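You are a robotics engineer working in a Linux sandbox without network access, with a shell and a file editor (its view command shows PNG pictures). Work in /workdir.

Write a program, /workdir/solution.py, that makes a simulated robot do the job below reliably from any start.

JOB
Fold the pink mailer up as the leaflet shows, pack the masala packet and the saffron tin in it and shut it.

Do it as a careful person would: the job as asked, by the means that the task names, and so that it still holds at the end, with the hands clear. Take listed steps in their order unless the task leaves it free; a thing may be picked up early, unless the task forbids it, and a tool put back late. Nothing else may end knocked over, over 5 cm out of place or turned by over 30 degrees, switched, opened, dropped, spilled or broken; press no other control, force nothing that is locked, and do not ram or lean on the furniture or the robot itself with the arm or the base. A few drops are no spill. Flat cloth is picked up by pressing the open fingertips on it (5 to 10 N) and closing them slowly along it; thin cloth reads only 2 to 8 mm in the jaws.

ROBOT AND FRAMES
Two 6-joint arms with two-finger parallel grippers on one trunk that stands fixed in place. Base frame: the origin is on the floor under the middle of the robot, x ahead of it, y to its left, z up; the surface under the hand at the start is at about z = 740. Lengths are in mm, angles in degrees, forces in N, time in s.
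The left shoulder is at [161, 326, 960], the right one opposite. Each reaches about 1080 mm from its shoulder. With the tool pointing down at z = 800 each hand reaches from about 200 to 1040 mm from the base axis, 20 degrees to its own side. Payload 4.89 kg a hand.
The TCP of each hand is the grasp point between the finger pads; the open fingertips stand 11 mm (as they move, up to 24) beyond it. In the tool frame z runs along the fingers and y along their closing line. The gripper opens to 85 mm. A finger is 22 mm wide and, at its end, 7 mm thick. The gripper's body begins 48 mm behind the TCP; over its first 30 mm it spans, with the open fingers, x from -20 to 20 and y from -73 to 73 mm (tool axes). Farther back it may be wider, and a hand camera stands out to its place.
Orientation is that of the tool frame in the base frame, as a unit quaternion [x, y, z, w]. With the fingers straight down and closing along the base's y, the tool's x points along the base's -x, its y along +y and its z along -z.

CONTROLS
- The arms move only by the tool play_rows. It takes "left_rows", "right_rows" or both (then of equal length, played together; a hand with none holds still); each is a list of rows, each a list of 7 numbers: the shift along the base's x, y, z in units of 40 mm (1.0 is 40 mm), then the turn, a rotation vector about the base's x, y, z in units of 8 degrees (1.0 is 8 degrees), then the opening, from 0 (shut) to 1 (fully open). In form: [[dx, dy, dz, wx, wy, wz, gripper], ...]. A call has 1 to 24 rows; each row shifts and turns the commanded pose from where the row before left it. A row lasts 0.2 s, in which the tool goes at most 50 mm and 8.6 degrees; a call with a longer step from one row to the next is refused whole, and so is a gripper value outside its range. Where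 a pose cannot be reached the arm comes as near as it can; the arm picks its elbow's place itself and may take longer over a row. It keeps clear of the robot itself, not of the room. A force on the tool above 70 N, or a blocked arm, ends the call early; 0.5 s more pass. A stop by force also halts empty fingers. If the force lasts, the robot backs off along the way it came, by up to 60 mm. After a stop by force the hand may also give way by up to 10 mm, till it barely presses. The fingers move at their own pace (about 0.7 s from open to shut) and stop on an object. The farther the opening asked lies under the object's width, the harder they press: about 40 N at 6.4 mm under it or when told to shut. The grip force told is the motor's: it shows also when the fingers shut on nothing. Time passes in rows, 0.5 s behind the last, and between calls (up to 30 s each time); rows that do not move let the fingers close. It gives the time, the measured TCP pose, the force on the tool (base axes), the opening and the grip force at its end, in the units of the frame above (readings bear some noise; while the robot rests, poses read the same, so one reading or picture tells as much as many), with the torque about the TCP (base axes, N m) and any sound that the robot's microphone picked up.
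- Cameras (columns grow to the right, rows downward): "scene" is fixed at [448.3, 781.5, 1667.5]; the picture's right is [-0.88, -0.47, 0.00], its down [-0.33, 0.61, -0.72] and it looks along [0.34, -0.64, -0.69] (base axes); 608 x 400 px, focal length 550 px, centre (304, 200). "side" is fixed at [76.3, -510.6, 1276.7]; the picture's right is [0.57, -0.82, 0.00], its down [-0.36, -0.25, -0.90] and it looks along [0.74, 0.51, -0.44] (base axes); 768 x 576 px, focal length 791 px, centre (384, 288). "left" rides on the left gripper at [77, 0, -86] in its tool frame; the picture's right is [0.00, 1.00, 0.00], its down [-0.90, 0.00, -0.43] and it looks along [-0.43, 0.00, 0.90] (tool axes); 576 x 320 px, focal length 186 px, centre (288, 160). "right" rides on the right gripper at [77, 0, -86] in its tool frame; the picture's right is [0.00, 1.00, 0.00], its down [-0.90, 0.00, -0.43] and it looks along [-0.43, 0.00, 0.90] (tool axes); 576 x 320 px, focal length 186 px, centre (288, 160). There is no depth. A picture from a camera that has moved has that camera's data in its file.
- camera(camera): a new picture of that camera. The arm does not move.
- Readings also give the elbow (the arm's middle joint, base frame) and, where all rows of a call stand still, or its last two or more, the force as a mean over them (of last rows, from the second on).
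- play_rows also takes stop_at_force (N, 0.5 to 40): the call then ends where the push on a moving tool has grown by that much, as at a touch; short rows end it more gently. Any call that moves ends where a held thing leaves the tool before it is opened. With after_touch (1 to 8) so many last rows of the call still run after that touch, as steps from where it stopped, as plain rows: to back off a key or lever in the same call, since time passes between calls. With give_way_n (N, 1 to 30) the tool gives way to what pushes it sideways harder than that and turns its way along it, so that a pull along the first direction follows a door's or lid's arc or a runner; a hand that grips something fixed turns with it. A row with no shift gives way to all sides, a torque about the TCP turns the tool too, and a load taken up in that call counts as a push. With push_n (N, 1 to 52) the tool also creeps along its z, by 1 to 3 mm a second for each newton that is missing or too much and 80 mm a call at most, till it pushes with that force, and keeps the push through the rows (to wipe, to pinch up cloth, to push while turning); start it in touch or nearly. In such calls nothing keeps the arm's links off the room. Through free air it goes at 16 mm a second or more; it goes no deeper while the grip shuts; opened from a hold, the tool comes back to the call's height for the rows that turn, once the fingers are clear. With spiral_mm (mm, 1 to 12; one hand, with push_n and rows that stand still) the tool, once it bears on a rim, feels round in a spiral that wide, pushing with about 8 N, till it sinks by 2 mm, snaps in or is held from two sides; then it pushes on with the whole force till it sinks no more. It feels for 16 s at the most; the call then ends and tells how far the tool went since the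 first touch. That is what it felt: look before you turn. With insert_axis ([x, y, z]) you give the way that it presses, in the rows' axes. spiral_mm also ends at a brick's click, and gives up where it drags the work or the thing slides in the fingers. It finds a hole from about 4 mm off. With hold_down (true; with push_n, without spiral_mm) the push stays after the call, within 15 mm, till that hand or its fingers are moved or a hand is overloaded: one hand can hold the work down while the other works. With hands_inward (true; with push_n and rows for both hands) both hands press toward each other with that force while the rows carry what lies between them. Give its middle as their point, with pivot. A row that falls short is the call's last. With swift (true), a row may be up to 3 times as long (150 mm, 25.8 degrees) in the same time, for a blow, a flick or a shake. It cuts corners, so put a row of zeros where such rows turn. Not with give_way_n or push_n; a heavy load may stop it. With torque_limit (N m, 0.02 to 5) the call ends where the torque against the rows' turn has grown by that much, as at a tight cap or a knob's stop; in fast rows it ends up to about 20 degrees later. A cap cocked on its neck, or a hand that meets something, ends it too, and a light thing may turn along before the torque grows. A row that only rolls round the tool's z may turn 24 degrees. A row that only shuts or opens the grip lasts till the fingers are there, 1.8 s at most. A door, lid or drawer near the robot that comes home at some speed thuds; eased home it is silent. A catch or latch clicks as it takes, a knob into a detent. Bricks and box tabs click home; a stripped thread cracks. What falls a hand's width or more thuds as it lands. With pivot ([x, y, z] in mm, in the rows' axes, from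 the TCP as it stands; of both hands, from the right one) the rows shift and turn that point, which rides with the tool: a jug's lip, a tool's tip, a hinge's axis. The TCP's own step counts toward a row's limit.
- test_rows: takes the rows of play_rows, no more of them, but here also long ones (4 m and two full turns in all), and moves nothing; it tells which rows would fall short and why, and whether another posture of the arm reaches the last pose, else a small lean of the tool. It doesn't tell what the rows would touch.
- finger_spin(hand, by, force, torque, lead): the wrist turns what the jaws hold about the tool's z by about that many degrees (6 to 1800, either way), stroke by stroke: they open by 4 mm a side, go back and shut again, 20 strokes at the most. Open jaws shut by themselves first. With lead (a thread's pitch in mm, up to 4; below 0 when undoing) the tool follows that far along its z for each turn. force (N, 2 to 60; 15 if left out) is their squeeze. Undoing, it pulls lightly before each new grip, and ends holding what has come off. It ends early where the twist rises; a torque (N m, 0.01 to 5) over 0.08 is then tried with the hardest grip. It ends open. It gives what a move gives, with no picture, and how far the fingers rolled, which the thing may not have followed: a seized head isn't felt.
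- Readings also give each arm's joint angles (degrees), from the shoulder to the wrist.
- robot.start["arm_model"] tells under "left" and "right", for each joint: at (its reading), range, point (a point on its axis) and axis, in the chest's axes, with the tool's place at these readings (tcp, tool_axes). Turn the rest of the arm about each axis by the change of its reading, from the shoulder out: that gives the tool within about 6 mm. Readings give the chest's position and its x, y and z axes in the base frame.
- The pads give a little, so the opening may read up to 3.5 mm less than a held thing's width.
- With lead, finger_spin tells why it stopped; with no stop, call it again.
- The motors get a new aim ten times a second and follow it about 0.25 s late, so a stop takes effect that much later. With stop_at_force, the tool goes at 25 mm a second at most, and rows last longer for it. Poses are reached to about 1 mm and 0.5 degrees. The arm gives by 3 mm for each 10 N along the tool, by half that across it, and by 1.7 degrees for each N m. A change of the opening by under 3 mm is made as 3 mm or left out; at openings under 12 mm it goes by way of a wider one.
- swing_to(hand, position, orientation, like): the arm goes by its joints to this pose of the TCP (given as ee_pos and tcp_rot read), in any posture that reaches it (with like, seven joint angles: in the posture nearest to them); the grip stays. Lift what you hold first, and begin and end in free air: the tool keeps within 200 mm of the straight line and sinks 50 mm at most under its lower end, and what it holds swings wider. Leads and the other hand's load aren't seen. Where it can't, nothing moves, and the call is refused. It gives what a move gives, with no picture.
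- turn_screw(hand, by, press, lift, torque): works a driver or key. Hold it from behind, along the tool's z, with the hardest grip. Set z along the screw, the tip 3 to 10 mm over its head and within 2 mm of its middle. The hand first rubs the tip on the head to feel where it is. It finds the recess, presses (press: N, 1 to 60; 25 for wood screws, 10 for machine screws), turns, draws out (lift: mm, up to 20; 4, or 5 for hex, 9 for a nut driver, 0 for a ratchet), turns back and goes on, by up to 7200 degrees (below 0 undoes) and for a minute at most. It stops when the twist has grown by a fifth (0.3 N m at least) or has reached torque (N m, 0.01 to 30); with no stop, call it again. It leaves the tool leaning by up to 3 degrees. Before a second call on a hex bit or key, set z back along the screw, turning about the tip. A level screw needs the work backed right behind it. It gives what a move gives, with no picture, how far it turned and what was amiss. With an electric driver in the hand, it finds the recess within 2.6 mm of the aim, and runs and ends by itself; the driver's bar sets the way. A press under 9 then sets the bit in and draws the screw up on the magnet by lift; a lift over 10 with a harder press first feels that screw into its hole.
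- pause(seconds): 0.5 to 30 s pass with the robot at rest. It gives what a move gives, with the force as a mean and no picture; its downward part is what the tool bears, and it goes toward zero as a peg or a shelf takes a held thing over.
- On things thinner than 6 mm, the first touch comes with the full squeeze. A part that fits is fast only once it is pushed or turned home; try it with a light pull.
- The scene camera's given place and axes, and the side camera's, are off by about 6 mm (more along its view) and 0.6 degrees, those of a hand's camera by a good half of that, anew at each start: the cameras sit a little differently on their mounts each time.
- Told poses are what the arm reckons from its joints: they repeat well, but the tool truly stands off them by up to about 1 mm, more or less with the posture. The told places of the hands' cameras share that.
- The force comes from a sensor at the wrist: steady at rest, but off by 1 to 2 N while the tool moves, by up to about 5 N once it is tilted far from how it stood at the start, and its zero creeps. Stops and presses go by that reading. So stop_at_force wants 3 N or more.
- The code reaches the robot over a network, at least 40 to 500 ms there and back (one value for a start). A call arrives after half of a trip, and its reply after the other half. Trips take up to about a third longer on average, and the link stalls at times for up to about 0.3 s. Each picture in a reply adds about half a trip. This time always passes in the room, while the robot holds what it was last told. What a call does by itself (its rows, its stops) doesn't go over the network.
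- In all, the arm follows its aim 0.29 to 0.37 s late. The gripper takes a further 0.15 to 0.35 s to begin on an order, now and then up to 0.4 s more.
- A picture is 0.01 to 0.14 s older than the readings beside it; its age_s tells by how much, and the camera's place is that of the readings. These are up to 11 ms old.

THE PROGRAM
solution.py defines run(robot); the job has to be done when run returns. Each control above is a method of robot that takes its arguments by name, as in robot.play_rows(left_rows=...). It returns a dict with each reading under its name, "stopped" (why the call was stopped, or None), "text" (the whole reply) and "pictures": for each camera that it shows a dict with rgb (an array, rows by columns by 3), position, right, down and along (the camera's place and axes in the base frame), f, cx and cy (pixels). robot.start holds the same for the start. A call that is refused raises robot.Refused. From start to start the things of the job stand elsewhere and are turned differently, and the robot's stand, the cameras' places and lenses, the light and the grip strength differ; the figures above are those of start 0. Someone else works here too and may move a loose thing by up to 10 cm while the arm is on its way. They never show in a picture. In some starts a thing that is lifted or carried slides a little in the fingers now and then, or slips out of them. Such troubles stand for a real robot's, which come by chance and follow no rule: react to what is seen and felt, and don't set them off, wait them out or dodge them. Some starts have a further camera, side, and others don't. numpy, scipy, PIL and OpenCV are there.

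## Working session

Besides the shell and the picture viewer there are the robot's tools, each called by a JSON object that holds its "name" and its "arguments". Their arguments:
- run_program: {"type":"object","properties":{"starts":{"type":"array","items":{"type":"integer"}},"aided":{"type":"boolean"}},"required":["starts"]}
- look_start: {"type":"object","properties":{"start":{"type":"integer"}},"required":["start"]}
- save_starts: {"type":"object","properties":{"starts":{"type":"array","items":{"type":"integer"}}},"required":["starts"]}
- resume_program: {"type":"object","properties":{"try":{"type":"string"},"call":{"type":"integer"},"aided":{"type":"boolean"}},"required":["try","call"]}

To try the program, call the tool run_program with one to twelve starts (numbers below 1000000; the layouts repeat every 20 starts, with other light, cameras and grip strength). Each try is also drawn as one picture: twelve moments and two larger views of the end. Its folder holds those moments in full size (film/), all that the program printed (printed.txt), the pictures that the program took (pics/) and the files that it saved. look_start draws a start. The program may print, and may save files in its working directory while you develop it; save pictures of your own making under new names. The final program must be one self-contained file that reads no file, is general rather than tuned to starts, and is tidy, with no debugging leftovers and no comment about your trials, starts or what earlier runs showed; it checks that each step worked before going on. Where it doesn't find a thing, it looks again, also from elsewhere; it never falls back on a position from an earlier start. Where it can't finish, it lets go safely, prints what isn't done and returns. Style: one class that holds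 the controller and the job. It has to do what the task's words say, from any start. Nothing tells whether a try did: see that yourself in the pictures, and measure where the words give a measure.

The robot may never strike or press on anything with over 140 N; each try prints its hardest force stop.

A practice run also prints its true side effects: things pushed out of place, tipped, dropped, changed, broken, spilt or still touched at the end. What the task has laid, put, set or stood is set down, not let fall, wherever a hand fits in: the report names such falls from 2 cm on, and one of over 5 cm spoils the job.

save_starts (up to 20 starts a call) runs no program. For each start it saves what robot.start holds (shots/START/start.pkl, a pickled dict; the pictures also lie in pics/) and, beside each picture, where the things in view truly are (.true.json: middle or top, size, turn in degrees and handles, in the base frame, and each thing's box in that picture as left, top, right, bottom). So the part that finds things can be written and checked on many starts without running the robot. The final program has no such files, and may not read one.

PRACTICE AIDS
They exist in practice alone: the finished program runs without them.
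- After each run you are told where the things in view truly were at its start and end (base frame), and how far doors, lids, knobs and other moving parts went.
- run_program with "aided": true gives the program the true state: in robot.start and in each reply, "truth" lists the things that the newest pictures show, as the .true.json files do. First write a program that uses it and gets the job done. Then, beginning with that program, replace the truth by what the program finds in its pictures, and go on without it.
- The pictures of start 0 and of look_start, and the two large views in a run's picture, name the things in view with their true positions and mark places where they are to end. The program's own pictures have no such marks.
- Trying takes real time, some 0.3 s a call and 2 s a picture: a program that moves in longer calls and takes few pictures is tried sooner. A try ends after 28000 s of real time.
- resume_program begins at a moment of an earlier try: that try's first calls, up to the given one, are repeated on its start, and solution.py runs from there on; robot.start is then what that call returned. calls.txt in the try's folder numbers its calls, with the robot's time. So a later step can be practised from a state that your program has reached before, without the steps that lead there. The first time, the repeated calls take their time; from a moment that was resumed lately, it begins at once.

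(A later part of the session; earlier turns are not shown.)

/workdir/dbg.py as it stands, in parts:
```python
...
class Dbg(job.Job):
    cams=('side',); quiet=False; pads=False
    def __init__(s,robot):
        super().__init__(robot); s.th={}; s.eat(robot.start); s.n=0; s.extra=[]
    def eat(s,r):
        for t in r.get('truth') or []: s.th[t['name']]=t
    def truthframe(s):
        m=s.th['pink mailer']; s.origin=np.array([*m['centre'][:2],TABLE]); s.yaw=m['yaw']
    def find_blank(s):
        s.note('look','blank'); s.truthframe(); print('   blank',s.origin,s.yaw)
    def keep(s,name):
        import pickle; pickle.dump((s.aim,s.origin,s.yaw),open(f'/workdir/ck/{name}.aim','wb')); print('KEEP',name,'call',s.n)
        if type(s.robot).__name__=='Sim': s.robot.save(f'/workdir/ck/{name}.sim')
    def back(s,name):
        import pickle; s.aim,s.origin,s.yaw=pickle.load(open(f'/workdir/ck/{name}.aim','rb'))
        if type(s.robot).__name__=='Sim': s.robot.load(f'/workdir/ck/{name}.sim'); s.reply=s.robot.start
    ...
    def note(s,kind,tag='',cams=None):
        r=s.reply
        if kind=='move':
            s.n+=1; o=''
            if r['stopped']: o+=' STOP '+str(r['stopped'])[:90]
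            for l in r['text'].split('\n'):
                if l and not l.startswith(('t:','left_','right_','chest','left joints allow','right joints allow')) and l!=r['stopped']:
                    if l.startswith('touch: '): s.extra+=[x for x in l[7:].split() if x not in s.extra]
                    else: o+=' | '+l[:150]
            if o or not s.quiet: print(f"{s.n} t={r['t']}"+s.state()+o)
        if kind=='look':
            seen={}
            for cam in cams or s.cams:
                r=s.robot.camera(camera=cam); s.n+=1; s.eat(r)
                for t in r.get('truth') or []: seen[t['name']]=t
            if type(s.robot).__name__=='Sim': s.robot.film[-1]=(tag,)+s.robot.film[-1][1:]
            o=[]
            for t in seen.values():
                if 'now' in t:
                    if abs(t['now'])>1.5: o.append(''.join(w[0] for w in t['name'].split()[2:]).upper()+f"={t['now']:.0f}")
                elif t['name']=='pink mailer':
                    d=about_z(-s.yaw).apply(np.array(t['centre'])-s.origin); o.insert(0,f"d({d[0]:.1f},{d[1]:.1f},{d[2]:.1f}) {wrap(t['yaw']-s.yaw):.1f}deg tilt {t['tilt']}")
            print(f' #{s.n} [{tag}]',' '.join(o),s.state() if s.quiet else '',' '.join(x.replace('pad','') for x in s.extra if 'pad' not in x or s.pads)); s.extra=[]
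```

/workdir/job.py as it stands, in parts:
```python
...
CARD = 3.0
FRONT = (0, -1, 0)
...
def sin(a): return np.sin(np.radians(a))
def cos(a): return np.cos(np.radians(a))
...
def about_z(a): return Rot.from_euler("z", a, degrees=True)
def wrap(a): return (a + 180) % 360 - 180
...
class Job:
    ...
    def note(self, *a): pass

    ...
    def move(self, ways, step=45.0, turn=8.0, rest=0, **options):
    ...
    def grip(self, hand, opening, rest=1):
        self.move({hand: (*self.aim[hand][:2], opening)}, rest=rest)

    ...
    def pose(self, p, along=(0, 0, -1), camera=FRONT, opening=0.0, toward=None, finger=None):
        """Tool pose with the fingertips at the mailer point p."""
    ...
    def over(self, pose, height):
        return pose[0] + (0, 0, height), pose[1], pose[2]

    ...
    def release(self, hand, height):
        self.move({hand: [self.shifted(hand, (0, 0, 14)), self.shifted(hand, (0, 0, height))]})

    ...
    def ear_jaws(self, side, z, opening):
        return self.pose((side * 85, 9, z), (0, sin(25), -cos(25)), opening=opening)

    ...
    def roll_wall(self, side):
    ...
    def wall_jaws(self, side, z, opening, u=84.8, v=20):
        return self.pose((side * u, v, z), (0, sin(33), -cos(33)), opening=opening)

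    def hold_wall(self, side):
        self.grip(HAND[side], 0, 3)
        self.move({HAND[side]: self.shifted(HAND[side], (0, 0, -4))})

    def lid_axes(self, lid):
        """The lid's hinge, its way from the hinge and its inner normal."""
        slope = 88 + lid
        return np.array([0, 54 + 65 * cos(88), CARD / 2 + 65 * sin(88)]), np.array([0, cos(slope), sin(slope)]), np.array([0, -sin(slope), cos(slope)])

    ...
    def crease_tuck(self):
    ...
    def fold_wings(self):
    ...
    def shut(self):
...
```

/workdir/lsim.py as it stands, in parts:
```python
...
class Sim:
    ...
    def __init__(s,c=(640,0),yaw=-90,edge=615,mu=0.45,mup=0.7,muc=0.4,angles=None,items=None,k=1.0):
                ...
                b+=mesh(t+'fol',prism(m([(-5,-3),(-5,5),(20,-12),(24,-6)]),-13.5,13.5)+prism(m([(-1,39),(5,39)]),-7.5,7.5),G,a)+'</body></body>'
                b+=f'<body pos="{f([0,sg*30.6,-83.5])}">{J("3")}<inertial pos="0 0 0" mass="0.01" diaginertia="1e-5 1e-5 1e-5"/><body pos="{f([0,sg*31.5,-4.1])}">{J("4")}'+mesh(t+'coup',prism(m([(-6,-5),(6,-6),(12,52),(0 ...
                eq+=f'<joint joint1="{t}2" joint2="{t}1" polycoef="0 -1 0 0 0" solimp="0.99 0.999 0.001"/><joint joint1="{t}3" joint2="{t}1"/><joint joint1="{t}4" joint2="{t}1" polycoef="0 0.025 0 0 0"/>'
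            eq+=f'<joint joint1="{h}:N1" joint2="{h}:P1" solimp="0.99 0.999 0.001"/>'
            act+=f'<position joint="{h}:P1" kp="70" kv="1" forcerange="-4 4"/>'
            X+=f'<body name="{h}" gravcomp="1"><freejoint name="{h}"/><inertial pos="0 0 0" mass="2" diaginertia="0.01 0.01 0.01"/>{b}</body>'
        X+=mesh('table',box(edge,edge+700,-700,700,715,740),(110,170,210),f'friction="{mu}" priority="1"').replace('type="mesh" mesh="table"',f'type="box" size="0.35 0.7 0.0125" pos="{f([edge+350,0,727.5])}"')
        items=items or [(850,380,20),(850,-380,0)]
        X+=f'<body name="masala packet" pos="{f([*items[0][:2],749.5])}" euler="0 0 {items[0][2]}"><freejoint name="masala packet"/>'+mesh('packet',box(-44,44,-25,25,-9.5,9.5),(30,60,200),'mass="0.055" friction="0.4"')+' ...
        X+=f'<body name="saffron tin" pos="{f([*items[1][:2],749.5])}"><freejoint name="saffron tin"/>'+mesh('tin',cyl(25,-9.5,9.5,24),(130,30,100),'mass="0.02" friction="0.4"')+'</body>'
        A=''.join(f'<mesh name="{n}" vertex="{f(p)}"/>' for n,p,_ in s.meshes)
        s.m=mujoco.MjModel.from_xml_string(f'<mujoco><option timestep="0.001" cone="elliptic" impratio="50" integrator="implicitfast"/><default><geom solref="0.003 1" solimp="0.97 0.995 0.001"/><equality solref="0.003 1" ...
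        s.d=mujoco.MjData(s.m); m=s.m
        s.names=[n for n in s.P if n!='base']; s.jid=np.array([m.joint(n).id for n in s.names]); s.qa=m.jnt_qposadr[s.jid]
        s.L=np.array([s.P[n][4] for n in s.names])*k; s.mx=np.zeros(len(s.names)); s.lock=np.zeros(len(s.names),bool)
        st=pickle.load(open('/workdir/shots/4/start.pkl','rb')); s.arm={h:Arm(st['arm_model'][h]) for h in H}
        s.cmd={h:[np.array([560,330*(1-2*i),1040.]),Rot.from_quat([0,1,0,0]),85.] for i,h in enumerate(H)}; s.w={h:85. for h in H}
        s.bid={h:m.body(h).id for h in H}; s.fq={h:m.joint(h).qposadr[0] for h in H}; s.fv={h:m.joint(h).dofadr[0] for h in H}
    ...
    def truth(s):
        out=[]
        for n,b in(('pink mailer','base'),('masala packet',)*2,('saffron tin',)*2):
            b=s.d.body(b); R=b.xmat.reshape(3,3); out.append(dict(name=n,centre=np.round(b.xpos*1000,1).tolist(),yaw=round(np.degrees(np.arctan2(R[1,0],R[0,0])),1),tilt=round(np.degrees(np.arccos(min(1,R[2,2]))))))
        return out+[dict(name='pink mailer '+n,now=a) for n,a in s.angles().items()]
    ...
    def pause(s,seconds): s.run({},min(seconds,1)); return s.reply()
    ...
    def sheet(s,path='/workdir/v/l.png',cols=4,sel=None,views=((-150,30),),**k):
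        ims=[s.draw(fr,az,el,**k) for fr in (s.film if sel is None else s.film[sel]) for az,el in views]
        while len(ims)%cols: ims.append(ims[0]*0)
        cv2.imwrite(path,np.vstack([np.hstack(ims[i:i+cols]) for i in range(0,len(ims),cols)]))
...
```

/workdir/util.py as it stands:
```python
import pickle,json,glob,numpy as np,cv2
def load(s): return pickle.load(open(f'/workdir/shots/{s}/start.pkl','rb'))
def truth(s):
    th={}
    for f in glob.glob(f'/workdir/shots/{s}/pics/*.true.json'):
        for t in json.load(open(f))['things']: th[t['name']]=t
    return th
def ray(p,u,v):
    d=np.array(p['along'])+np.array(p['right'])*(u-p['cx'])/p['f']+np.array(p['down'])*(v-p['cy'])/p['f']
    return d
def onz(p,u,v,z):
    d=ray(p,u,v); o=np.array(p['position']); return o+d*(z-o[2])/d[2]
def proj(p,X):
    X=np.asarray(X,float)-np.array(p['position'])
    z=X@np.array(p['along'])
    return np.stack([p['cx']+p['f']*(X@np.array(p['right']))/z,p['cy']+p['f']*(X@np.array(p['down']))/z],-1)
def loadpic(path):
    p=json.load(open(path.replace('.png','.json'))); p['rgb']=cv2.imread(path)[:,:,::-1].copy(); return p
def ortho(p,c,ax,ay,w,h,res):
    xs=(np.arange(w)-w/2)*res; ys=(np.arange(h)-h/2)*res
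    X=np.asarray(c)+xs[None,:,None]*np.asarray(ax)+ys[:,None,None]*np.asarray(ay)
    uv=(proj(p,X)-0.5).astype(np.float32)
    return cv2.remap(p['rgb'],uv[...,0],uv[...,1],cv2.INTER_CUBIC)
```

```bash
cd /workdir && python3 - <<'E'
from util import *
S=set()
for s in range(20):
    t=truth(s)
    S.add(str([(n,t[n]['size'],t[n]['centre'][2]) for n in ('masala packet','saffron tin','pink mailer') if n in t]))
print(S)
s=open('job.py').read()
s=s.replace('''    def lid_axes(self, lid):
''','''    def item_jaws(self, p, turn, opening, lean=0.0):
        """Jaws round a thing whose middle is at the mailer point p and which is turned by this much."""
        R = about_z(turn)
        return self.pose(np.add(p, (0, 0, 6)), R.apply((sin(lean), sin(15), -cos(15))), camera=R.apply(FRONT), opening=opening)

    def pack(self, hand, name, u, v, lean):
        p, turn = self.find_item(name)
        self.move({hand: [self.over(self.item_jaws(p, turn, 80), 90), self.item_jaws(p, turn, 80)]})
        self.move({hand: self.item_jaws(p, turn, 45)}, rest=3)
        self.note("look", "gripped")
        place = self.item_jaws((u, v, CARD), 0, 45, lean)
        self.move({hand: [self.over(self.aim[hand], 85), self.over(place, 82), self.over(place, 12)]}, step=30)
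        self.move({hand: self.over(place, -4)}, step=4, stop_at_force=3)
        self.grip(hand, 57, 2)
        self.note("look", "set down")
        self.move({hand: self.over(self.aim[hand], 26)})

    def nudge_tin(self):
        at = lambda u, z: self.pose((u, 26, z), (0, sin(15), -cos(15)))
        self.move({"right": at(10, 36)}, rest=3)
        self.move({"right": [at(-27, 36), at(-27, 14), at(13, 14), at(5, 14), at(5, 110)]}, step=15)
        self.note("look", "nudged")

    def lid_axes(self, lid):
''')
open('job.py','w').write(s)
s=open('dbg.py').read()
s=s.replace('''    def keep(s,name):''','''    def find_item(s,name):
        t=s.th[name]; p=about_z(-s.yaw).apply(np.array(t['centre'])-s.origin); p[2]=0
        return p,(wrap(2*(t['yaw']-s.yaw-90))/2 if 'packet' in name else 0)
    def keep(s,name):''')
s=s.replace('''                elif t['name']=='pink mailer':''','''                elif t['name'] in ('masala packet','saffron tin'):
                    d=about_z(-s.yaw).apply(np.array(t['centre'])-s.origin)
                    if abs(d[0])<90 and s.items: o.append(f"{t['name'][:3]}({d[0]:.0f},{d[1]:.0f},{d[2]:.0f};{wrap(t['yaw']-s.yaw):.0f})")
                elif t['name']=='pink mailer':''').replace("pads=False","pads=False; items=True")
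s=s.replace("if abs(t['now'])>1.5:","if abs(t['now'])>1.5 and not(abs(t['now']-90)<1.5 and ('ear' in t['name'] or ' wall' in t['name'][17:])):")
open('dbg.py','w').write(s)
E
cat > seq.py <<'E'
def rest(d):
    d.roll_wall(-1); d.hold_wall(-1); d.move({'right':d.ear_jaws(1,26,24)},rest=2); d.release('right',130); d.roll_wall(1)
    d.grip('right',24); d.grip('left',24); d.release('right',130); d.release('left',130); d.move({'left':d.pose((-250,-60,160),opening=80)}); d.find_blank(); d.keep(d.pre+'box')
    d.pack('right','saffron tin',15,23,0); d.nudge_tin(); d.move({'right':d.pose((250,-60,160),opening=40)})
    d.pack('left','masala packet',-19,2,-3); d.release('left',90); d.find_blank(); d.keep(d.pre+'packed')
    d.move({'left':[d.wall_jaws(-1,110,30,v=-20),d.wall_jaws(-1,28,30,v=8)]}); d.hold_wall(-1)
    d.crease_tuck(); d.grip('left',24); d.release('left',130); d.keep(d.pre+'tuck')
    d.fold_wings(); d.keep(d.pre+'wings'); d.shut()
E
cat > t3.py <<'E'
from dbg import *
import lsim,time,seq
s=lsim.Sim(c=(640,0),edge=620); d=Dbg(s); d.quiet=True; d.truthframe(); t0=time.time(); d.pre='l_'
d.back('l_pinch'); d.find_blank(); seq.rest(d)
print(time.time()-t0,s.t); s.sheet(cols=4,sel=slice(-21,-13),views=((165,50),),span=450)
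E
python3 t3.py 2>&1 | cut -c1-250 | tail -26
```

```text
{"[('masala packet', [88.0, 50.0, 19.0], 749.0), ('saffron tin', [50.0, 50.0, 19.0], 749.0), ('pink mailer', [176.0, 108.0, 3.0], 741.0)]"}
 #94 [wings in] d(-11925.4,-23857.3,-55738374.1) -31.3deg tilt 26 BW=89 L=2 LWT=90  L(-74,32,123.3) F(0.0,0.0,-0.0) w0.0 R(74,32,123.3) F(-0.0,0.0,-0.0) w0.0 
95 t=152.9 L(-76,3,98.3) F(-0.0,0.0,-0.0) w0.0 R(76,3,98.3) F(0.0,0.0,-0.0) w0.0 | !!left UNREACH e=4982 q=[170. 112.   2.  75.   6. 175.] | !!right UNREACH e=5143 q=[ 170.  112.    2.  -66.  170. -175.]
 #96 [lid 36] d(-12151.8,-24384.8,-57956031.2) -32.2deg tilt 97 BW=89 L=2 LWT=90  L(-76,3,98.3) F(-0.0,0.0,-0.0) w0.0 R(76,3,98.3) F(0.0,0.0,-0.0) w0.0 
KEEP l_wings call 96
97 t=153.8 L(-76,3,98.3) F(0.0,0.0,0.0) w0.0 R(76,3,98.3) F(-0.0,-0.0,0.0) w34.0 | !!right UNREACH e=5142 q=[ 170.  112.    2.  -66.  170. -175.]
98 t=154.5 L(-76,3,98.3) F(0.0,0.0,0.0) w0.0 R(75,-71,127.0) F(0.0,0.0,-0.0) w34.0 | !!right UNREACH e=5209 q=[ 170.  112.    2.  -66.  170. -175.]
99 t=158.6 L(-76,3,98.3) F(0.0,0.0,0.0) w0.0 R(15,-19,147.6) F(-0.0,0.0,0.0) w56.0 | !!right UNREACH e=5173 q=[ 170.  112.    2.  -66.  170. -175.]
 #100 [astride] d(-12955.2,-25979.4,-64193520.8) -10.9deg tilt 159 BW=89 L=2 LWT=90  L(-76,3,98.3) F(0.0,0.0,0.0) w0.0 R(15,-19,147.6) F(-0.0,0.0,0.0) w56.0 
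101 t=159.5 L(-76,3,98.3) F(0.0,-0.0,0.0) w34.0 R(15,-19,147.6) F(0.0,0.0,0.0) w56.0 | !!left UNREACH e=4981 q=[170. 112.   2.  75.   6. 175.]
102 t=160.2 L(-75,-71,127.0) F(-0.0,0.0,-0.0) w34.0 R(15,-19,147.6) F(0.0,0.0,-0.0) w56.0 | !!left UNREACH e=5052 q=[170. 112.   2.  75.   6. 175.]
103 t=163.3 L(-119,-5,96.5) F(-0.0,0.0,0.0) w0.0 R(15,-19,147.6) F(0.0,0.0,-0.0) w56.0 | !!left UNREACH e=5096 q=[170. 112.   2.  30.   9. 175.]
104 t=163.8 L(-94,-5,78.5) F(-0.0,-0.0,0.0) w0.0 R(15,-19,147.6) F(0.0,0.0,-0.0) w56.0 | !!left UNREACH e=5106 q=[170. 112.   2.  20.   9. 175.]
105 t=164.9 L(-93,-5,58.8) F(-0.0,-0.0,0.0) w0.0 R(15,-19,147.6) F(0.0,0.0,-0.0) w56.0 | !!left UNREACH e=4985 q=[170. 112.   2.  77.   6. 175.]
 #106 [L holds] d(-13804.0,-27704.4,-71458528.3) -31.2deg tilt 95 BW=89 L=2 LWT=90  L(-93,-5,58.8) F(-0.0,-0.0,0.0) w0.0 R(15,-19,147.6) F(0.0,0.0,-0.0) w56.0 
107 t=167.2 L(-93,-5,58.8) F(0.0,0.0,-0.0) w0.0 R(15,-8,100.7) F(-0.0,-0.0,0.0) w56.0 | !!right UNREACH e=5163 q=[ 170.  112.    2.  -66.  170. -175.]
 #108 [tuck in] d(-14158.6,-28450.1,-74207810.9) -10.3deg tilt 86 BW=89 L=2 LWT=90  L(-93,-5,58.8) F(0.0,0.0,-0.0) w0.0 R(15,-8,100.7) F(-0.0,-0.0,0.0) w56.0 
109 t=168.1 L(-93,-5,58.8) F(0.0,0.0,-0.0) w0.0 R(15,-14,86.6) F(-0.0,-0.0,0.0) w56.0 | !!right UNREACH e=5168 q=[ 170.  112.    2.  -66.  170. -175.]
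 #110 [entered] d(-14308.1,-28685.5,-75297741.0) -37.5deg tilt 96 BW=89 L=2 LWT=90  L(-93,-5,58.8) F(0.0,0.0,-0.0) w0.0 R(15,-14,86.6) F(-0.0,-0.0,0.0) w56.0 
111 t=169.4 L(-93,-5,58.8) F(0.0,0.0,-0.0) w0.0 R(15,-18,71.0) F(-0.0,0.0,0.0) w56.0 | !!right UNREACH e=5170 q=[ 170.  112.    2.  -66.  170. -175.]
 #112 [down] d(-14467.7,-28959.7,-76886191.6) -9.8deg tilt 59 BW=89 L=2 LWT=90  L(-93,-5,58.8) F(0.0,0.0,-0.0) w0.0 R(15,-18,71.0) F(-0.0,0.0,0.0) w56.0 
113 t=170.3 L(-93,-5,58.8) F(0.0,0.0,-0.0) w0.0 R(15,-18,63.0) F(-0.0,0.0,0.0) w56.0 | !!right UNREACH e=5170 q=[ 170.  112.    2.  -66.  170. -175.]
 #114 [pressed] d(-14576.3,-29219.4,-77995566.6) -28.4deg tilt 44 BW=89 L=2 LWT=90  L(-93,-5,58.8) F(0.0,0.0,-0.0) w0.0 R(15,-18,63.0) F(-0.0,0.0,0.0) w56.0 
115 t=171.2 L(-93,-5,58.8) F(0.0,0.0,-0.0) w0.0 R(15,-18,163.0) F(0.0,-0.0,-0.0) w56.0 | !!right UNREACH e=5173 q=[ 170.  112.    2.  -66.  170. -175.]
116 t=172.1 L(-93,-5,158.8) F(0.0,0.0,-0.0) w0.0 R(15,-18,163.0) F(0.0,-0.0,-0.0) w56.0 | !!left UNREACH e=5096 q=[170. 112.   2.  27.   9. 175.]
 #117 [free] d(-14791.9,-29749.6,-80238133.0) -22.6deg tilt 40 BW=89 L=2 LWT=90  L(-93,-5,158.8) F(0.0,0.0,-0.0) w0.0 R(15,-18,163.0) F(0.0,-0.0,-0.0) w56.0 
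31.269304037094116 172.1129999999992
```

```bash
cd /workdir && sed -i "s/d.back('l_pinch'); d.find_blank(); seq.rest(d)/d.back('l_ears'); d.find_blank(); d.gather_ears(-1); d.pinch_ears(1); d.keep('l_pinch'); d.find_blank(); seq.rest(d)/" t3.py && python3 t3.py > v/o.txt 2>&1; sed -n '/KEEP l_box/,$p' v/o.txt | cut -c1-250 | head -26
```

```text
KEEP l_box call 59
 #62 [gripped] d(0.0,0.0,1.7) 0.0deg tilt 0 BW=89 L=2 LWT=90  L(-250,-60,160.0) F(-0.0,0.0,0.0) w80.0 R(387,141,7.3) F(-0.0,-0.1,1.0) w49.6 
64 t=59.1 L(-250,-60,160.0) F(-0.0,0.0,0.0) w80.0 R(15,22,32.0) F(-0.2,1.1,21.1) w51.5 STOP touch
 #66 [set down] d(-74.3,-9.9,1.6) 7.2deg tilt 0 saf(19,26,73;90) BW=89 LWT=90  L(-250,-60,160.0) F(-0.0,0.0,0.0) w80.0 R(16,22,23.4) F(1.5,-0.3,4.0) w57.1 R:Nlink>tin R:Pcoup>RLW R:Pfol>RLW R:Plink>tin R:palm>tin
 #70 [nudged] d(-83.1,-18.6,83.1) 5.1deg tilt 11 saf(9,17,142;94) BW=89 L=2 LWT=90  L(-250,-60,160.0) F(-0.0,0.0,0.0) w80.0 R(5,26,98.3) F(0.0,0.0,-0.7) w31.4 R:Nlink>tin R:palm>tin R:Plink>tin R:Plink>RIW
 #74 [gripped] d(10.9,-62.9,1.6) 6.7deg tilt 0 BW=89 LWT=90  L(-373,169,7.3) F(0.1,-0.2,0.9) w49.9 R(250,-60,148.1) F(0.0,0.0,-0.0) w40.0 R:Nlink>tin R:Plink>RIW
76 t=74.4 L(-19,3,35.2) F(-0.4,6.0,27.4) w49.9 R(250,-60,148.1) F(0.0,0.0,-0.0) w40.0 STOP touch
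 #78 [set down] d(88.2,-83.0,4.7) 8.3deg tilt 2 mas(-19,5,9;92) BW=89 L=18 LWT=90 LLW=5  L(-19,-1,34.9) F(-0.1,-2.7,23.9) w57.0 R(250,-60,148.1) F(0.0,0.0,-0.0) w40.0 L:body>LLW L:body>TF L:stalk>LLW L:wrist>TF L:body>lid
 #81 [blank] d(80.9,-176.9,-460.7) -6.5deg tilt 148 mas(-19,5,9;92) BW=89 L=5 LWT=90  L(-19,1,137.6) F(-0.0,0.0,-0.0) w57.0 R(250,-60,148.1) F(0.0,0.0,-0.0) w40.0 L:body>LLW L:body>lid L:stalk>LLW L:wrist>TF L:cam>LLW
   blank [521.1 -85.9 740. ] -94.4
KEEP l_packed call 81
 #87 [tuck held] d(251.2,-3039.7,-442033.6) 10.4deg tilt 84 saf(75,237,10;-106) BW=89 L=5 LWT=90  L(-85,7,8.9) F(-0.0,-0.0,-0.0) w0.0 R(48,61,195.2) F(0.0,0.0,-0.0) w0.0 
 #89 [tuck over] d(328.6,-4286.1,-906284.1) 8.2deg tilt 164 saf(75,237,10;-106) BW=89 L=5 LWT=90  L(-85,7,8.9) F(-0.0,-0.0,-0.0) w0.0 R(50,25,151.6) F(0.0,0.0,-0.0) w0.0 
 #93 [tuck rest] d(455.1,-5543.2,-1524489.9) 0.7deg tilt 69 saf(75,237,10;-106) BW=89 L=5 LWT=90  L(-85,7,8.9) F(-0.0,-0.0,-0.0) w0.0 R(150,31,180.3) F(-0.0,-0.0,0.0) w36.0 
KEEP l_tuck call 95
 #98 [wings held] d(621.7,-7972.6,-3033702.1) -13.0deg tilt 74 saf(75,237,10;-106) BW=89 L=5 LWT=90  L(-102,57,107.8) F(0.0,0.0,-0.0) w0.0 R(103,59,110.5) F(-0.0,-0.0,-0.0) w0.0 
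 #100 [wings in] d(752.2,-9113.4,-4059770.4) -16.6deg tilt 127 saf(75,237,10;-106) BW=89 L=5 LWT=90  L(-74,31,108.7) F(0.0,0.0,-0.0) w0.0 R(74,33,111.4) F(-0.0,0.0,-0.0) w0.0 
 #102 [lid 36] d(772.9,-9782.2,-4674115.1) 15.9deg tilt 98 saf(75,237,10;-106) BW=89 L=5 LWT=90  L(-76,2,84.0) F(-0.0,0.0,-0.0) w0.0 R(76,4,86.4) F(0.0,0.0,-0.0) w0.0 
KEEP l_wings call 102
 #106 [astride] d(924.4,-11645.1,-6559557.4) 0.5deg tilt 166 saf(75,237,10;-106) BW=89 L=5 LWT=90  L(-76,2,84.0) F(0.0,-0.0,-0.0) w0.0 R(15,-19,135.8) F(-0.0,0.0,0.0) w56.0 
 #112 [L holds] d(1080.1,-13636.2,-9014427.7) 16.1deg tilt 83 saf(75,237,10;-106) BW=89 L=5 LWT=90  L(-92,-6,44.1) F(-0.0,-0.0,0.0) w0.0 R(15,-19,135.8) F(0.0,0.0,-0.0) w56.0 
 #114 [tuck in] d(1160.0,-14369.3,-10007607.5) -1.3deg tilt 118 saf(75,237,10;-106) BW=89 L=5 LWT=90  L(-92,-6,44.1) F(-0.0,-0.0,-0.0) w0.0 R(15,-7,88.8) F(-0.0,-0.0,0.0) w56.0 
 #116 [entered] d(1195.2,-14678.9,-10410441.9) -10.3deg tilt 56 saf(75,237,10;-106) BW=89 L=5 LWT=90  L(-92,-6,44.1) F(-0.0,-0.0,-0.0) w0.0 R(15,-13,74.7) F(-0.0,-0.0,0.0) w56.0 
 #118 [down] d(1221.8,-15076.9,-11006195.5) -11.1deg tilt 122 saf(75,237,10;-106) BW=89 L=5 LWT=90  L(-92,-6,44.1) F(-0.0,-0.0,-0.0) w0.0 R(15,-17,59.1) F(-0.0,0.0,0.0) w56.0 
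 #120 [pressed] d(1227.3,-15381.4,-11428456.9) 10.7deg tilt 58 saf(75,237,10;-106) BW=89 L=5 LWT=90  L(-92,-6,44.1) F(-0.0,-0.0,-0.0) w0.0 R(15,-17,51.1) F(-0.0,0.0,0.0) w56.0 
 #123 [free] d(1268.4,-16057.1,-12296657.6) -13.6deg tilt 70 saf(75,237,10;-106) BW=89 L=5 LWT=90  L(-92,-6,144.1) F(0.0,0.0,-0.0) w0.0 R(15,-17,151.1) F(0.0,-0.0,-0.0) w56.0 
```

```bash
cd /workdir && python3 - <<'E'
s=open('job.py').read()
s=s.replace('''        self.move({hand: [self.over(self.aim[hand], 85), self.over(place, 82), self.over(place, 12)]}, step=30)
''','''        beside = self.item_jaws((np.sign(p[0]) * 220, 0, 85), 0, 45)
        self.move({hand: [self.over(self.aim[hand], 85), beside, self.over(place, 82), self.over(place, 12)]}, step=30)
''')
open('job.py','w').write(s)
E
python3 t3.py > v/o.txt 2>&1; sed -n '/KEEP l_box/,$p' v/o.txt | cut -c1-250 | head -26
```

```text
KEEP l_box call 59
 #62 [gripped] d(0.0,0.0,1.7) 0.0deg tilt 0 BW=89 L=2 LWT=90  L(-250,-60,160.0) F(-0.0,0.0,0.0) w80.0 R(387,141,7.3) F(-0.0,-0.1,1.0) w49.6 
64 t=59.9 L(-250,-60,160.0) F(-0.0,0.0,0.0) w80.0 R(15,23,10.5) F(0.0,0.0,0.1) w49.5 STOP touch
 #66 [set down] d(0.0,0.0,1.7) 0.0deg tilt 0 saf(15,23,13;88) BW=89 L=2 LWT=90  L(-250,-60,160.0) F(-0.0,0.0,0.0) w80.0 R(15,22,11.9) F(0.0,0.0,-0.0) w57.0 
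 #70 [nudged] d(0.0,0.0,1.6) 0.0deg tilt 0 saf(53,26,13;89) BW=89 L=2 LWT=90  L(-250,-60,160.0) F(-0.0,0.0,0.0) w80.0 R(5,26,110.0) F(-0.0,0.0,-0.0) w0.0 R:Nfol>tin
 #74 [gripped] d(0.0,0.0,1.6) 0.0deg tilt 0 saf(53,26,13;89) BW=89 L=2 LWT=90  L(-373,169,7.3) F(0.1,-0.2,0.9) w49.9 R(250,-60,160.0) F(0.0,-0.0,-0.0) w40.0 
76 t=75.8 L(-19,2,11.8) F(0.1,0.0,0.2) w49.9 R(250,-60,160.0) F(0.0,-0.0,-0.0) w40.0 STOP touch
 #78 [set down] d(0.0,0.0,1.6) 0.0deg tilt 0 mas(-19,2,13;90) saf(53,26,13;89) BW=89 L=2 LWT=90  L(-19,1,13.0) F(-0.0,0.0,-0.0) w57.0 R(250,-60,160.0) F(0.0,-0.0,-0.0) w40.0 
 #81 [blank] d(0.0,0.0,1.6) 0.0deg tilt 0 mas(-19,2,13;90) saf(53,26,13;89) BW=89 L=2 LWT=90  L(-19,1,129.0) F(-0.0,0.0,-0.0) w57.0 R(250,-60,160.0) F(0.0,-0.0,-0.0) w40.0 
   blank [694.9   1.4 740. ] -87.9
KEEP l_packed call 81
 #87 [tuck held] d(0.2,-0.0,1.6) 0.0deg tilt 0 mas(-19,2,13;90) saf(53,26,13;89) BW=89 LWT=90  L(-85,8,26.3) F(0.0,0.5,5.9) w9.0 R(48,61,207.0) F(-0.1,-0.4,0.0) w2.8 
 #89 [tuck over] d(0.6,1.3,1.6) 0.2deg tilt 0 mas(-18,3,13;90) saf(53,27,13;89) BW=88 TF=103 LWT=90  L(-84,9,25.8) F(0.9,2.2,5.2) w9.0 R(49,24,164.0) F(-1.6,-1.3,1.3) w2.8 
 #93 [tuck rest] d(0.4,0.5,1.6) 0.2deg tilt 0 mas(-18,3,13;90) saf(54,26,13;89) BW=89 TF=53 LWT=90  L(-85,8,25.5) F(0.5,0.1,4.2) w9.0 R(150,31,192.2) F(-0.0,-0.0,0.0) w36.0 
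KEEP l_tuck call 95
 #98 [wings held] d(0.3,0.2,2.0) 0.1deg tilt 0 mas(-18,3,13;90) saf(54,27,13;89) BW=89 TF=53 LWT=90  L(-103,58,122.3) F(-0.0,-0.3,0.1) w2.9 R(103,58,122.3) F(0.0,-0.1,0.0) w2.9 
 #100 [wings in] d(-0.2,1.3,1.6) -0.2deg tilt 0 mas(-18,4,13;90) saf(53,27,13;89) BW=89 TF=53 LWT=90 LLW=96 RLW=96  L(-74,32,123.3) F(-0.3,0.1,0.3) w2.9 R(74,33,123.2) F(0.3,0.1,0.1) w2.9 
 #102 [lid 36] d(-0.3,2.6,1.7) -0.1deg tilt 0 mas(-18,4,13;90) saf(53,28,13;89) BW=90 L=34 TF=53 LWT=90 LLW=92 RLW=92  L(-76,4,98.4) F(-0.3,0.0,0.5) w2.9 R(76,4,98.4) F(0.2,0.1,0.3) w2.9 
KEEP l_wings call 102
 #106 [astride] d(-0.1,2.7,1.7) 0.2deg tilt 0 mas(-20,6,13;90) saf(51,28,13;88) BW=90 L=34 TF=56 LWT=90 LLW=92 RLW=87  L(-76,3,98.4) F(-0.6,-0.3,0.4) w2.9 R(15,-19,148.1) F(0.0,0.8,0.7) w56.0 
 #112 [L holds] d(0.2,1.9,1.6) 0.1deg tilt 0 mas(-20,5,13;90) saf(51,28,13;88) BW=90 L=33 TF=57 LWT=90 LLW=87 RLW=87  L(-93,-6,66.3) F(0.2,-1.4,13.6) w0.0 R(15,-19,148.6) F(-0.1,0.6,1.6) w56.1 
 #114 [tuck in] d(0.2,2.4,1.6) 0.1deg tilt 0 mas(-20,5,13;90) saf(50,29,13;88) BW=89 L=46 TF=111 LWT=90 LLW=88 RLW=88  L(-93,-5,66.1) F(-0.1,0.3,13.4) w0.0 R(15,-8,102.9) F(-0.0,-1.3,3.7) w56.5 
 #116 [entered] d(0.2,2.6,1.6) 0.0deg tilt 0 mas(-20,5,13;90) saf(50,29,13;88) BW=90 L=59 TF=109 LWT=90 LLW=88 RLW=88  L(-93,-5,66.1) F(-0.1,1.0,13.4) w0.0 R(14,-14,89.7) F(-1.2,-0.8,5.2) w56.7 
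 #118 [down] d(0.3,2.3,1.6) 0.0deg tilt 0 mas(-20,5,13;90) saf(50,29,13;88) BW=89 L=89 TF=90 LWT=90 LLW=88 RLW=88  L(-93,-5,66.1) F(0.3,0.4,13.2) w0.0 R(14,-18,73.2) F(-2.1,-1.4,3.9) w56.0 
 #120 [pressed] d(0.3,2.6,1.6) 0.0deg tilt 0 mas(-20,5,13;90) saf(50,29,13;88) BW=89 L=94 TF=85 LWT=90 LLW=88 RLW=88  L(-93,-4,66.0) F(0.1,1.6,13.1) w0.0 R(13,-18,69.4) F(-4.5,-1.3,11.4) w56.2 
 #123 [free] d(0.2,2.2,1.6) 0.2deg tilt 0 mas(-20,5,13;90) saf(50,29,13;88) BW=89 L=94 TF=85 LWT=90 LLW=88 RLW=88  L(-93,-5,158.8) F(0.0,0.0,-0.0) w0.0 R(15,-18,163.0) F(-0.0,-0.0,-0.0) w56.0 
```

```bash
cd /workdir && sed -i 's/at(-27, 36), at(-27, 14), at(13, 14), at(5, 14), at(5, 110)/at(-29, 36), at(-29, 14), at(8, 14), at(0, 14), at(0, 110)/' job.py && cat > solution.py <<'E'
import sys; sys.path.insert(0,'/workdir')
from dbg import *
import seq
def run(robot):
    d=Dbg(robot); d.back('pinch'); d.edge=620; d.cams=('scene',); d.n=102; d.pre=''
    d.quiet=True
    seq.rest(d); d.note('look','end',('scene','left','right','side')); robot.pause(seconds=10); d.note('look','later')
E
```

```text
(no output)
```

{"name": "resume_program", "arguments": {"try": "015_start4", "call": 102, "aided": true}}

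```text
start 4: the program ran to its end; ended at 362 s after 110 calls; force stops 0; side effects: none; picture: runs/019_start4/film.png
truly, at the start (base frame, mm): pink mailer middle [734.0, -31.0, 741.0], turned -73.0 degrees; masala packet middle [805.0, 284.0, 749.0], turned 86.0 degrees; pink mailer inside top [738.0, -30.0, 743.0], turned -73.0 degrees; saffron tin middle [905.0, -335.0, 749.0], turned -39.0 degrees; pink mailer left inner wall middle [679.0, 153.0, 741.0], turned to 0.0 degrees (shut 90.0, open 0.0); pink mailer left wall top middle [689.0, 119.0, 741.0], turned to 0.0 degrees (shut 90.0, open 0.0); pink mailer left outer wall middle [699.0, 85.0, 741.0], turned to -0.0 degrees (shut 90.0, open 0.0); pink mailer left back ear middle [784.0, 97.0, 741.0], turned to 0.0 degrees (shut 90.0, open 0.0); pink mailer left front ear middle [621.0, 48.0, 741.0], turned to -0.0 degrees (shut 90.0, open 0.0); pink mailer left lid wing middle [869.0, 115.0, 741.0], turned to 0.0 degrees (shut 90.0, open 0.0); pink mailer right inner wall middle [789.0, -215.0, 741.0], turned to 0.0 degrees (shut 90.0, open 0.0); pink mailer right front ear middle [684.0, -160.0, 741.0], turned to -0.0 degrees (shut 90.0, open 0.0); pink mailer right wall top middle [779.0, -181.0, 741.0], turned to 0.0 degrees (shut 90.0, open 0.0); pink mailer back wall middle [817.0, -6.0, 741.0], turned to -0.0 degrees (shut 90.0, open 0.0); pink mailer right outer wall middle [769.0, -147.0, 741.0], turned to -0.0 degrees (shut 90.0, open 0.0); pink mailer front wall middle [651.0, -56.0, 741.0], turned to 0.0 degrees (shut 90.0, open 0.0)
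truly, at the end (base frame, mm): masala packet middle [704.0, 22.0, 752.0], turned 3.0 degrees; pink mailer lid middle [710.0, 0.0, 813.0], turned to 81.8 degrees (shut 90.0, open 0.0); pink mailer left wall top middle [699.0, 84.0, 807.0], turned to 86.2 degrees (shut 90.0, open 0.0); pink mailer left lid wing middle [697.0, 76.0, 789.0], turned to 88.9 degrees (shut 90.0, open 0.0); pink mailer tuck flap middle [659.0, -7.0, 790.0], turned to 96.9 degrees (shut 90.0, open 0.0); pink mailer right wall top middle [720.0, -85.0, 806.0], turned to 91.0 degrees (shut 90.0, open 0.0); pink mailer left outer wall middle [698.0, 87.0, 774.0], turned to 89.6 degrees (shut 90.0, open 0.0); pink mailer right lid wing middle [717.0, -78.0, 789.0], turned to 88.9 degrees (shut 90.0, open 0.0); pink mailer front wall middle [655.0, -7.0, 774.0], turned to 89.3 degrees (shut 90.0, open 0.0); pink mailer right outer wall middle [720.0, -88.0, 774.0], turned to 89.6 degrees (shut 90.0, open 0.0); pink mailer back wall middle [762.0, 6.0, 774.0], turned to 91.1 degrees (shut 90.0, open 0.0)
truly, parts that move: pink mailer left inner wall turns from 90 (shut) to 0 (open) degrees: 0 at the start, 0 to 109.4 on the way, 93.1 at the end; pink mailer left wall top turns from 90 (shut) to 0 (open) degrees: 0 at the start, 0 to 93.1 on the way, 86.2 at the end; pink mailer left outer wall turns from 90 (shut) to 0 (open) degrees: -0 at the start, -0 to 90.4 on the way, 89.6 at the end; pink mailer left back ear turns from 90 (shut) to 0 (open) degrees: 0 at the start, 0 to 90 on the way, 89.5 at the end; pink mailer left front ear turns from 90 (shut) to 0 (open) degrees: -0 at the start, -0 to 90 on the way, 89.5 at the end; pink mailer left lid wing turns from 90 (shut) to 0 (open) degrees: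 0 at the start, -0.7 to 96.2 on the way, 88.9 at the end; pink mailer right inner wall turns from 90 (shut) to 0 (open) degrees: 0 at the start, 0 to 108.4 on the way, 88.3 at the end; pink mailer right front ear turns from 90 (shut) to 0 (open) degrees: -0 at the start, -0 to 90.5 on the way, 89.5 at the end
1,13;85) saf(41,18,13;50) LWT=86 RIW=88 TF=53 LIW=93  L(-103,58,123.1) F(-1.9,-1.1,1.9) w2.9 R(103,57,121.2) F(0.4,-0.8,0.7) w2.9 
 #183 [wings in] d(0.1,1.0,2.0) -1.0deg tilt 0 mas(-23,1,13;85) saf(40,18,13;49) RLW=96 LLW=96 LWT=86 L=-2 TF=53 RIW=88 LIW=93  L(-75,32,124.4) F(0.3,-2.2,0.4) w2.9 R(74,32,122.5) F(0.0,-0.6,-2.4) w3.1 
 #185 [lid 36] d(-0.6,3.1,2.0) -1.0deg tilt 0 mas(-23,1,13;84) saf(40,18,13;49) RLW=91 LLW=93 LWT=86 RIW=88 LIW=93 L=32 TF=53  L(-76,3,99.6) F(1.5,-5.7,0.6) w2.9 R(76,3,98.4) F(-0.3,1.7,4.0) w3.1 
KEEP wings call 185
 #189 [astride] d(-0.3,5.1,1.0) 0.0deg tilt 0 mas(-23,2,12;86) saf(40,21,12;50) TF=56 LLW=92 LWT=86 L=33 LIW=93 RLW=87 BW=91  L(-76,3,98.6) F(0.5,-5.4,-1.5) w2.9 R(15,-19,147.4) F(0.3,1.3,5.3) w56.4 
 #195 [L holds] d(0.6,4.0,1.0) 0.0deg tilt 0 mas(-22,1,12;85) saf(41,19,12;50) TF=57 LLW=87 LWT=86 LIW=93 L=33 RLW=87 BW=91  L(-93,-4,64.5) F(-2.2,-3.2,11.5) w0.0 R(15,-20,146.4) F(-0.1,0.5,0.9) w55.9 
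 #197 [tuck in] d(0.6,4.0,1.0) 0.0deg tilt 0 mas(-22,1,12;85) saf(41,19,12;50) TF=110 LLW=88 LWT=86 L=45 LIW=93 RLW=88 RIW=88  L(-93,-4,64.5) F(-2.2,-2.1,11.2) w0.0 R(15,-9,101.5) F(-0.7,-2.7,5.6) w56.7 
 #199 [entered] d(0.6,4.0,1.0) 0.0deg tilt 0 mas(-22,1,12;85) saf(41,19,12;50) LLW=88 LWT=86 TF=108 L=57 LIW=93 RLW=88 RIW=88  L(-93,-4,64.5) F(-1.9,-1.9,11.1) w0.0 R(15,-15,88.3) F(-0.0,-1.0,7.2) w57.7 
200 t=345.0 L(-93,-4,64.7) F(-1.5,-0.6,2.2) w0.0 R(15,-22,79.5) F(0.3,0.1,1.8) w55.9 STOP stopped in row 4 (right hand): the held thing left the tool; the commanded pose is now the
 #201 [down] d(0.4,3.0,1.0) -1.0deg tilt 0 mas(-22,1,12;85) saf(42,18,12;49) LWT=86 L=76 LLW=89 TF=101 LIW=93 RLW=89 RIW=88  L(-93,-4,64.7) F(-1.5,-0.6,2.2) w0.0 R(15,-22,79.5) F(0.3,0.1,1.8) w55.9 
 #203 [pressed] d(0.4,3.0,1.0) -1.0deg tilt 0 mas(-22,1,12;85) saf(42,18,12;49) LWT=86 L=82 LLW=89 TF=97 LIW=93 RLW=89 RIW=88  L(-93,-4,64.8) F(-1.4,-0.4,1.5) w0.0 R(15,-22,73.8) F(0.7,-1.9,4.9) w56.4 
 #206 [free] d(0.4,3.0,1.0) -1.0deg tilt 0 mas(-22,1,12;85) saf(42,18,12;49) L=82 LWT=86 LLW=89 TF=97 LIW=93 RLW=89 RIW=88  L(-93,-4,164.9) F(-0.8,-0.1,0.0) w0.0 R(14,-22,171.0) F(0.6,-0.4,-0.1) w55.9 
 #210 [end] d(0.4,3.0,1.0) -1.0deg tilt 0 mas(-22,1,12;85) saf(42,18,12;49) L=82 LWT=86 LLW=89 TF=97 LIW=93 RLW=89 RIW=88 BW=91  L(-93,-4,164.9) F(-0.8,-0.1,0.0) w0.0 R(14,-22,171.0) F(0.6,-0.4,-0.1) w55.9 
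 #211 [later] mas(-22,1,12;85) L=82 LWT=86 LLW=89 TF=97 RLW=89 BW=91  L(-93,-4,164.9) F(-0.8,-0.1,0.0) w0.0 R(14,-22,171.0) F(0.6,-0.4,-0.1) w55.9
```

```bash
cd /workdir && head -32 runs/019_start4/printed.txt | cut -c1-230; python3 sheet.py 019 scene 4 700 0 820 190 200 260
```

```text
 #105 [side up] d(1.0,-0.1,2.0) 0.0deg tilt 0 ROW=38 LIW=3 LWT=3 LOW=86 FW=87  L(-120,-0,102.2) F(-1.4,-2.2,1.0) w50.4 R(85,9,21.1) F(0.4,-1.4,8.8) w2.9 
 #107 [inner 90] d(0.0,0.0,1.0) 0.0deg tilt 0 LWT=78 LIW=10 ROW=38 FW=87  L(-70,2,69.4) F(-0.9,-0.6,1.4) w50.4 R(85,9,21.0) F(-0.2,-0.6,6.3) w2.9 
 #109 [inner 130] d(0.1,1.0,1.0) 0.0deg tilt 0 LWT=93 LIW=44 ROW=38 BW=84  L(-76,14,38.3) F(1.6,-3.2,1.6) w50.4 R(85,9,21.0) F(0.3,-1.3,7.7) w3.1 
 #113 [pinched] d(-0.9,2.1,1.0) -1.0deg tilt 0 LIW=109 LWT=71 ROW=38 BW=84  L(-86,21,30.6) F(-1.1,-3.8,7.0) w9.6 R(84,9,20.6) F(-0.5,-0.5,6.8) w2.9 
115 t=201.2 L(-84,21,12.3) F(-0.5,-5.6,21.8) w14.0 R(84,9,20.6) F(-0.6,0.6,6.2) w2.9 | heard: click, click
 #116 [seated] d(-0.9,2.1,1.0) -1.0deg tilt 0 LIW=92 LWT=89 ROW=38 BW=85 FW=87  L(-84,21,12.3) F(-0.5,-5.6,21.8) w14.0 R(84,9,20.6) F(-0.6,0.6,6.2) w2.9 
 #124 [side up] d(0.1,1.0,2.0) 0.0deg tilt 0 LIW=92 LWT=89 RIW=3 RWT=3 ROW=87 FW=87  L(-85,10,28.0) F(0.2,-2.6,6.5) w9.6 R(118,-1,101.5) F(0.7,-1.2,0.5) w49.9 
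 #126 [inner 90] d(0.1,1.0,2.0) 0.0deg tilt 0 LIW=92 LWT=89 RWT=80 RIW=10  L(-85,10,28.0) F(0.8,-1.9,6.0) w9.6 R(70,1,69.2) F(1.0,-1.2,1.7) w49.9 
 #128 [inner 130] d(0.1,2.0,1.0) 0.0deg tilt 0 RWT=99 LIW=92 LWT=89 RIW=38 BW=87  L(-85,10,28.0) F(-0.3,-2.2,9.0) w9.6 R(75,13,37.7) F(-0.8,-0.6,2.2) w49.9 
 #132 [pinched] d(1.1,1.9,1.0) 0.0deg tilt 0 LIW=92 RIW=108 RWT=72 LWT=89  L(-84,10,27.8) F(1.6,0.2,6.6) w9.6 R(86,20,31.6) F(3.3,-3.1,7.7) w9.6 
134 t=227.6 L(-85,9,27.7) F(0.9,-0.2,7.0) w9.6 R(84,20,12.2) F(-0.7,-3.0,23.4) w14.3 | heard: click, click
 #135 [seated] d(1.1,0.9,1.0) 0.0deg tilt 0 LIW=92 LWT=89 BW=89  L(-85,9,27.7) F(0.9,-0.2,7.0) w9.6 R(84,20,12.2) F(-0.7,-3.0,23.4) w14.3 
 #142 [blank] d(1.0,-0.1,1.0) 0.0deg tilt 0 RIW=88 BW=89 LWT=88  L(-250,-60,160.4) F(-0.4,-0.8,-0.6) w80.3 R(84,8,158.5) F(-0.1,-0.5,0.1) w24.4 
   blank [700.   1. 740.] -86.0
KEEP box call 142
 #145 [gripped] d(6.5,6.6,1.0) 5.0deg tilt 0 LWT=88 LIW=92  L(-251,-59,160.7) F(-0.0,-0.3,-0.2) w80.3 R(348,180,6.6) F(0.3,-0.1,-0.4) w49.9 
147 t=249.3 L(-251,-59,160.7) F(0.1,-0.5,-0.1) w80.3 R(14,22,9.6) F(0.2,-0.7,0.7) w49.9 STOP stopped in row 4 (right hand): the force on the tool changed by as much as was asked; the 
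 #149 [set down] d(6.5,6.6,1.0) 5.0deg tilt 0 saf(15,23,12;47) BW=89 RIW=88 LIW=92 LWT=88  L(-251,-59,160.7) F(-0.2,-0.8,0.0) w80.3 R(14,21,10.7) F(0.2,-0.7,0.2) w56.7 
 #153 [nudged] d(6.5,6.6,1.0) 5.0deg tilt 0 saf(41,25,12;51) LWT=88 BW=89 LIW=92 RIW=88  L(-251,-59,160.7) F(0.1,-0.3,-0.3) w80.3 R(-1,26,109.8) F(0.4,-0.7,-0.8) w0.0 
 #157 [gripped] d(6.5,6.6,1.0) 5.0deg tilt 0 saf(41,25,12;51) LIW=92 LWT=88 RIW=88  L(-274,126,7.0) F(0.5,-0.8,-0.5) w49.9 R(249,-59,159.3) F(0.5,-0.2,0.2) w40.0 
159 t=273.6 L(-18,3,10.9) F(0.6,-0.9,0.8) w49.9 R(250,-59,159.4) F(-0.0,-0.5,0.1) w40.0 STOP stopped in row 4 (left hand): the force on the tool changed by as much as was asked; the c
 #161 [set down] d(1.4,5.9,1.0) 4.0deg tilt 0 mas(-21,3,12;89) saf(40,26,12;54) LIW=92 BW=89 LWT=88 RIW=88  L(-18,3,12.3) F(0.3,-1.3,0.0) w57.2 R(250,-59,159.4) F(-0.1,-0.4,-0.2) w40.0 
 #164 [blank] d(1.4,5.9,1.0) 4.0deg tilt 0 mas(-21,3,12;89) saf(40,26,12;54) LWT=88 LIW=92 BW=89  L(-18,3,128.9) F(0.5,-0.8,-1.1) w57.2 R(250,-59,159.3) F(0.4,-0.6,-0.3) w40.0 
   blank [706.   0. 740.] -82.0
KEEP packed call 164
 #170 [tuck held] d(1.0,-0.1,2.0) 0.0deg tilt 0 mas(-21,-1,12;86) saf(42,17,12;50) LIW=93 LWT=88 BW=89 L=-2  L(-84,9,27.3) F(1.6,-1.3,5.0) w9.6 R(50,61,206.7) F(0.6,-1.6,2.0) w2.9 
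 #172 [tuck over] d(2.1,0.7,1.0) 0.0deg tilt 0 mas(-21,-0,12;86) saf(42,18,12;50) LIW=93 LWT=88 TF=104 BW=89  L(-84,9,27.2) F(2.1,-0.1,4.6) w9.6 R(50,24,164.2) F(-2.9,-2.8,6.5) w2.9 
 #176 [tuck rest] d(1.0,-0.1,1.0) 0.0deg tilt 0 mas(-21,-1,12;86) saf(42,17,12;50) LIW=93 LWT=88 BW=89 RIW=88  L(-84,9,27.2) F(-0.8,-1.9,6.5) w9.6 R(150,31,192.1) F(0.1,-1.7,2.1) w35.9 
KEEP tuck call 178
 #181 [wings held] d(1.1,0.9,2.0) 0.0deg tilt 0 mas(-21,1,13;85) saf(41,18,13;50) LWT=86 RIW=88 TF=53 LIW=93  L(-103,58,123.1) F(-1.9,-1.1,1.9) w2.9 R(103,57,121.2) F(0.4,-0.8,0.7) w2.9 
 #183 [wings in] d(0.1,1.0,2.0) -1.0deg tilt 0 mas(-23,1,13;85) saf(40,18,13;49) RLW=96 LLW=96 LWT=86 L=-2 TF=53 RIW=88 LIW=93  L(-75,32,124.4) F(0.3,-2.2,0.4) w2.9 R(74,32,122.5) F(0.0,-0.6,-2.4) w3.1 
 #185 [lid 36] d(-0.6,3.1,2.0) -1.0deg tilt 0 mas(-23,1,13;84) saf(40,18,13;49) RLW=91 LLW=93 LWT=86 RIW=88 LIW=93 L=32 TF=53  L(-76,3,99.6) F(1.5,-5.7,0.6) w2.9 R(76,3,98.4) F(-0.3,1.7,4.0) w3.1 
/workdir/runs/019_start4 15
```

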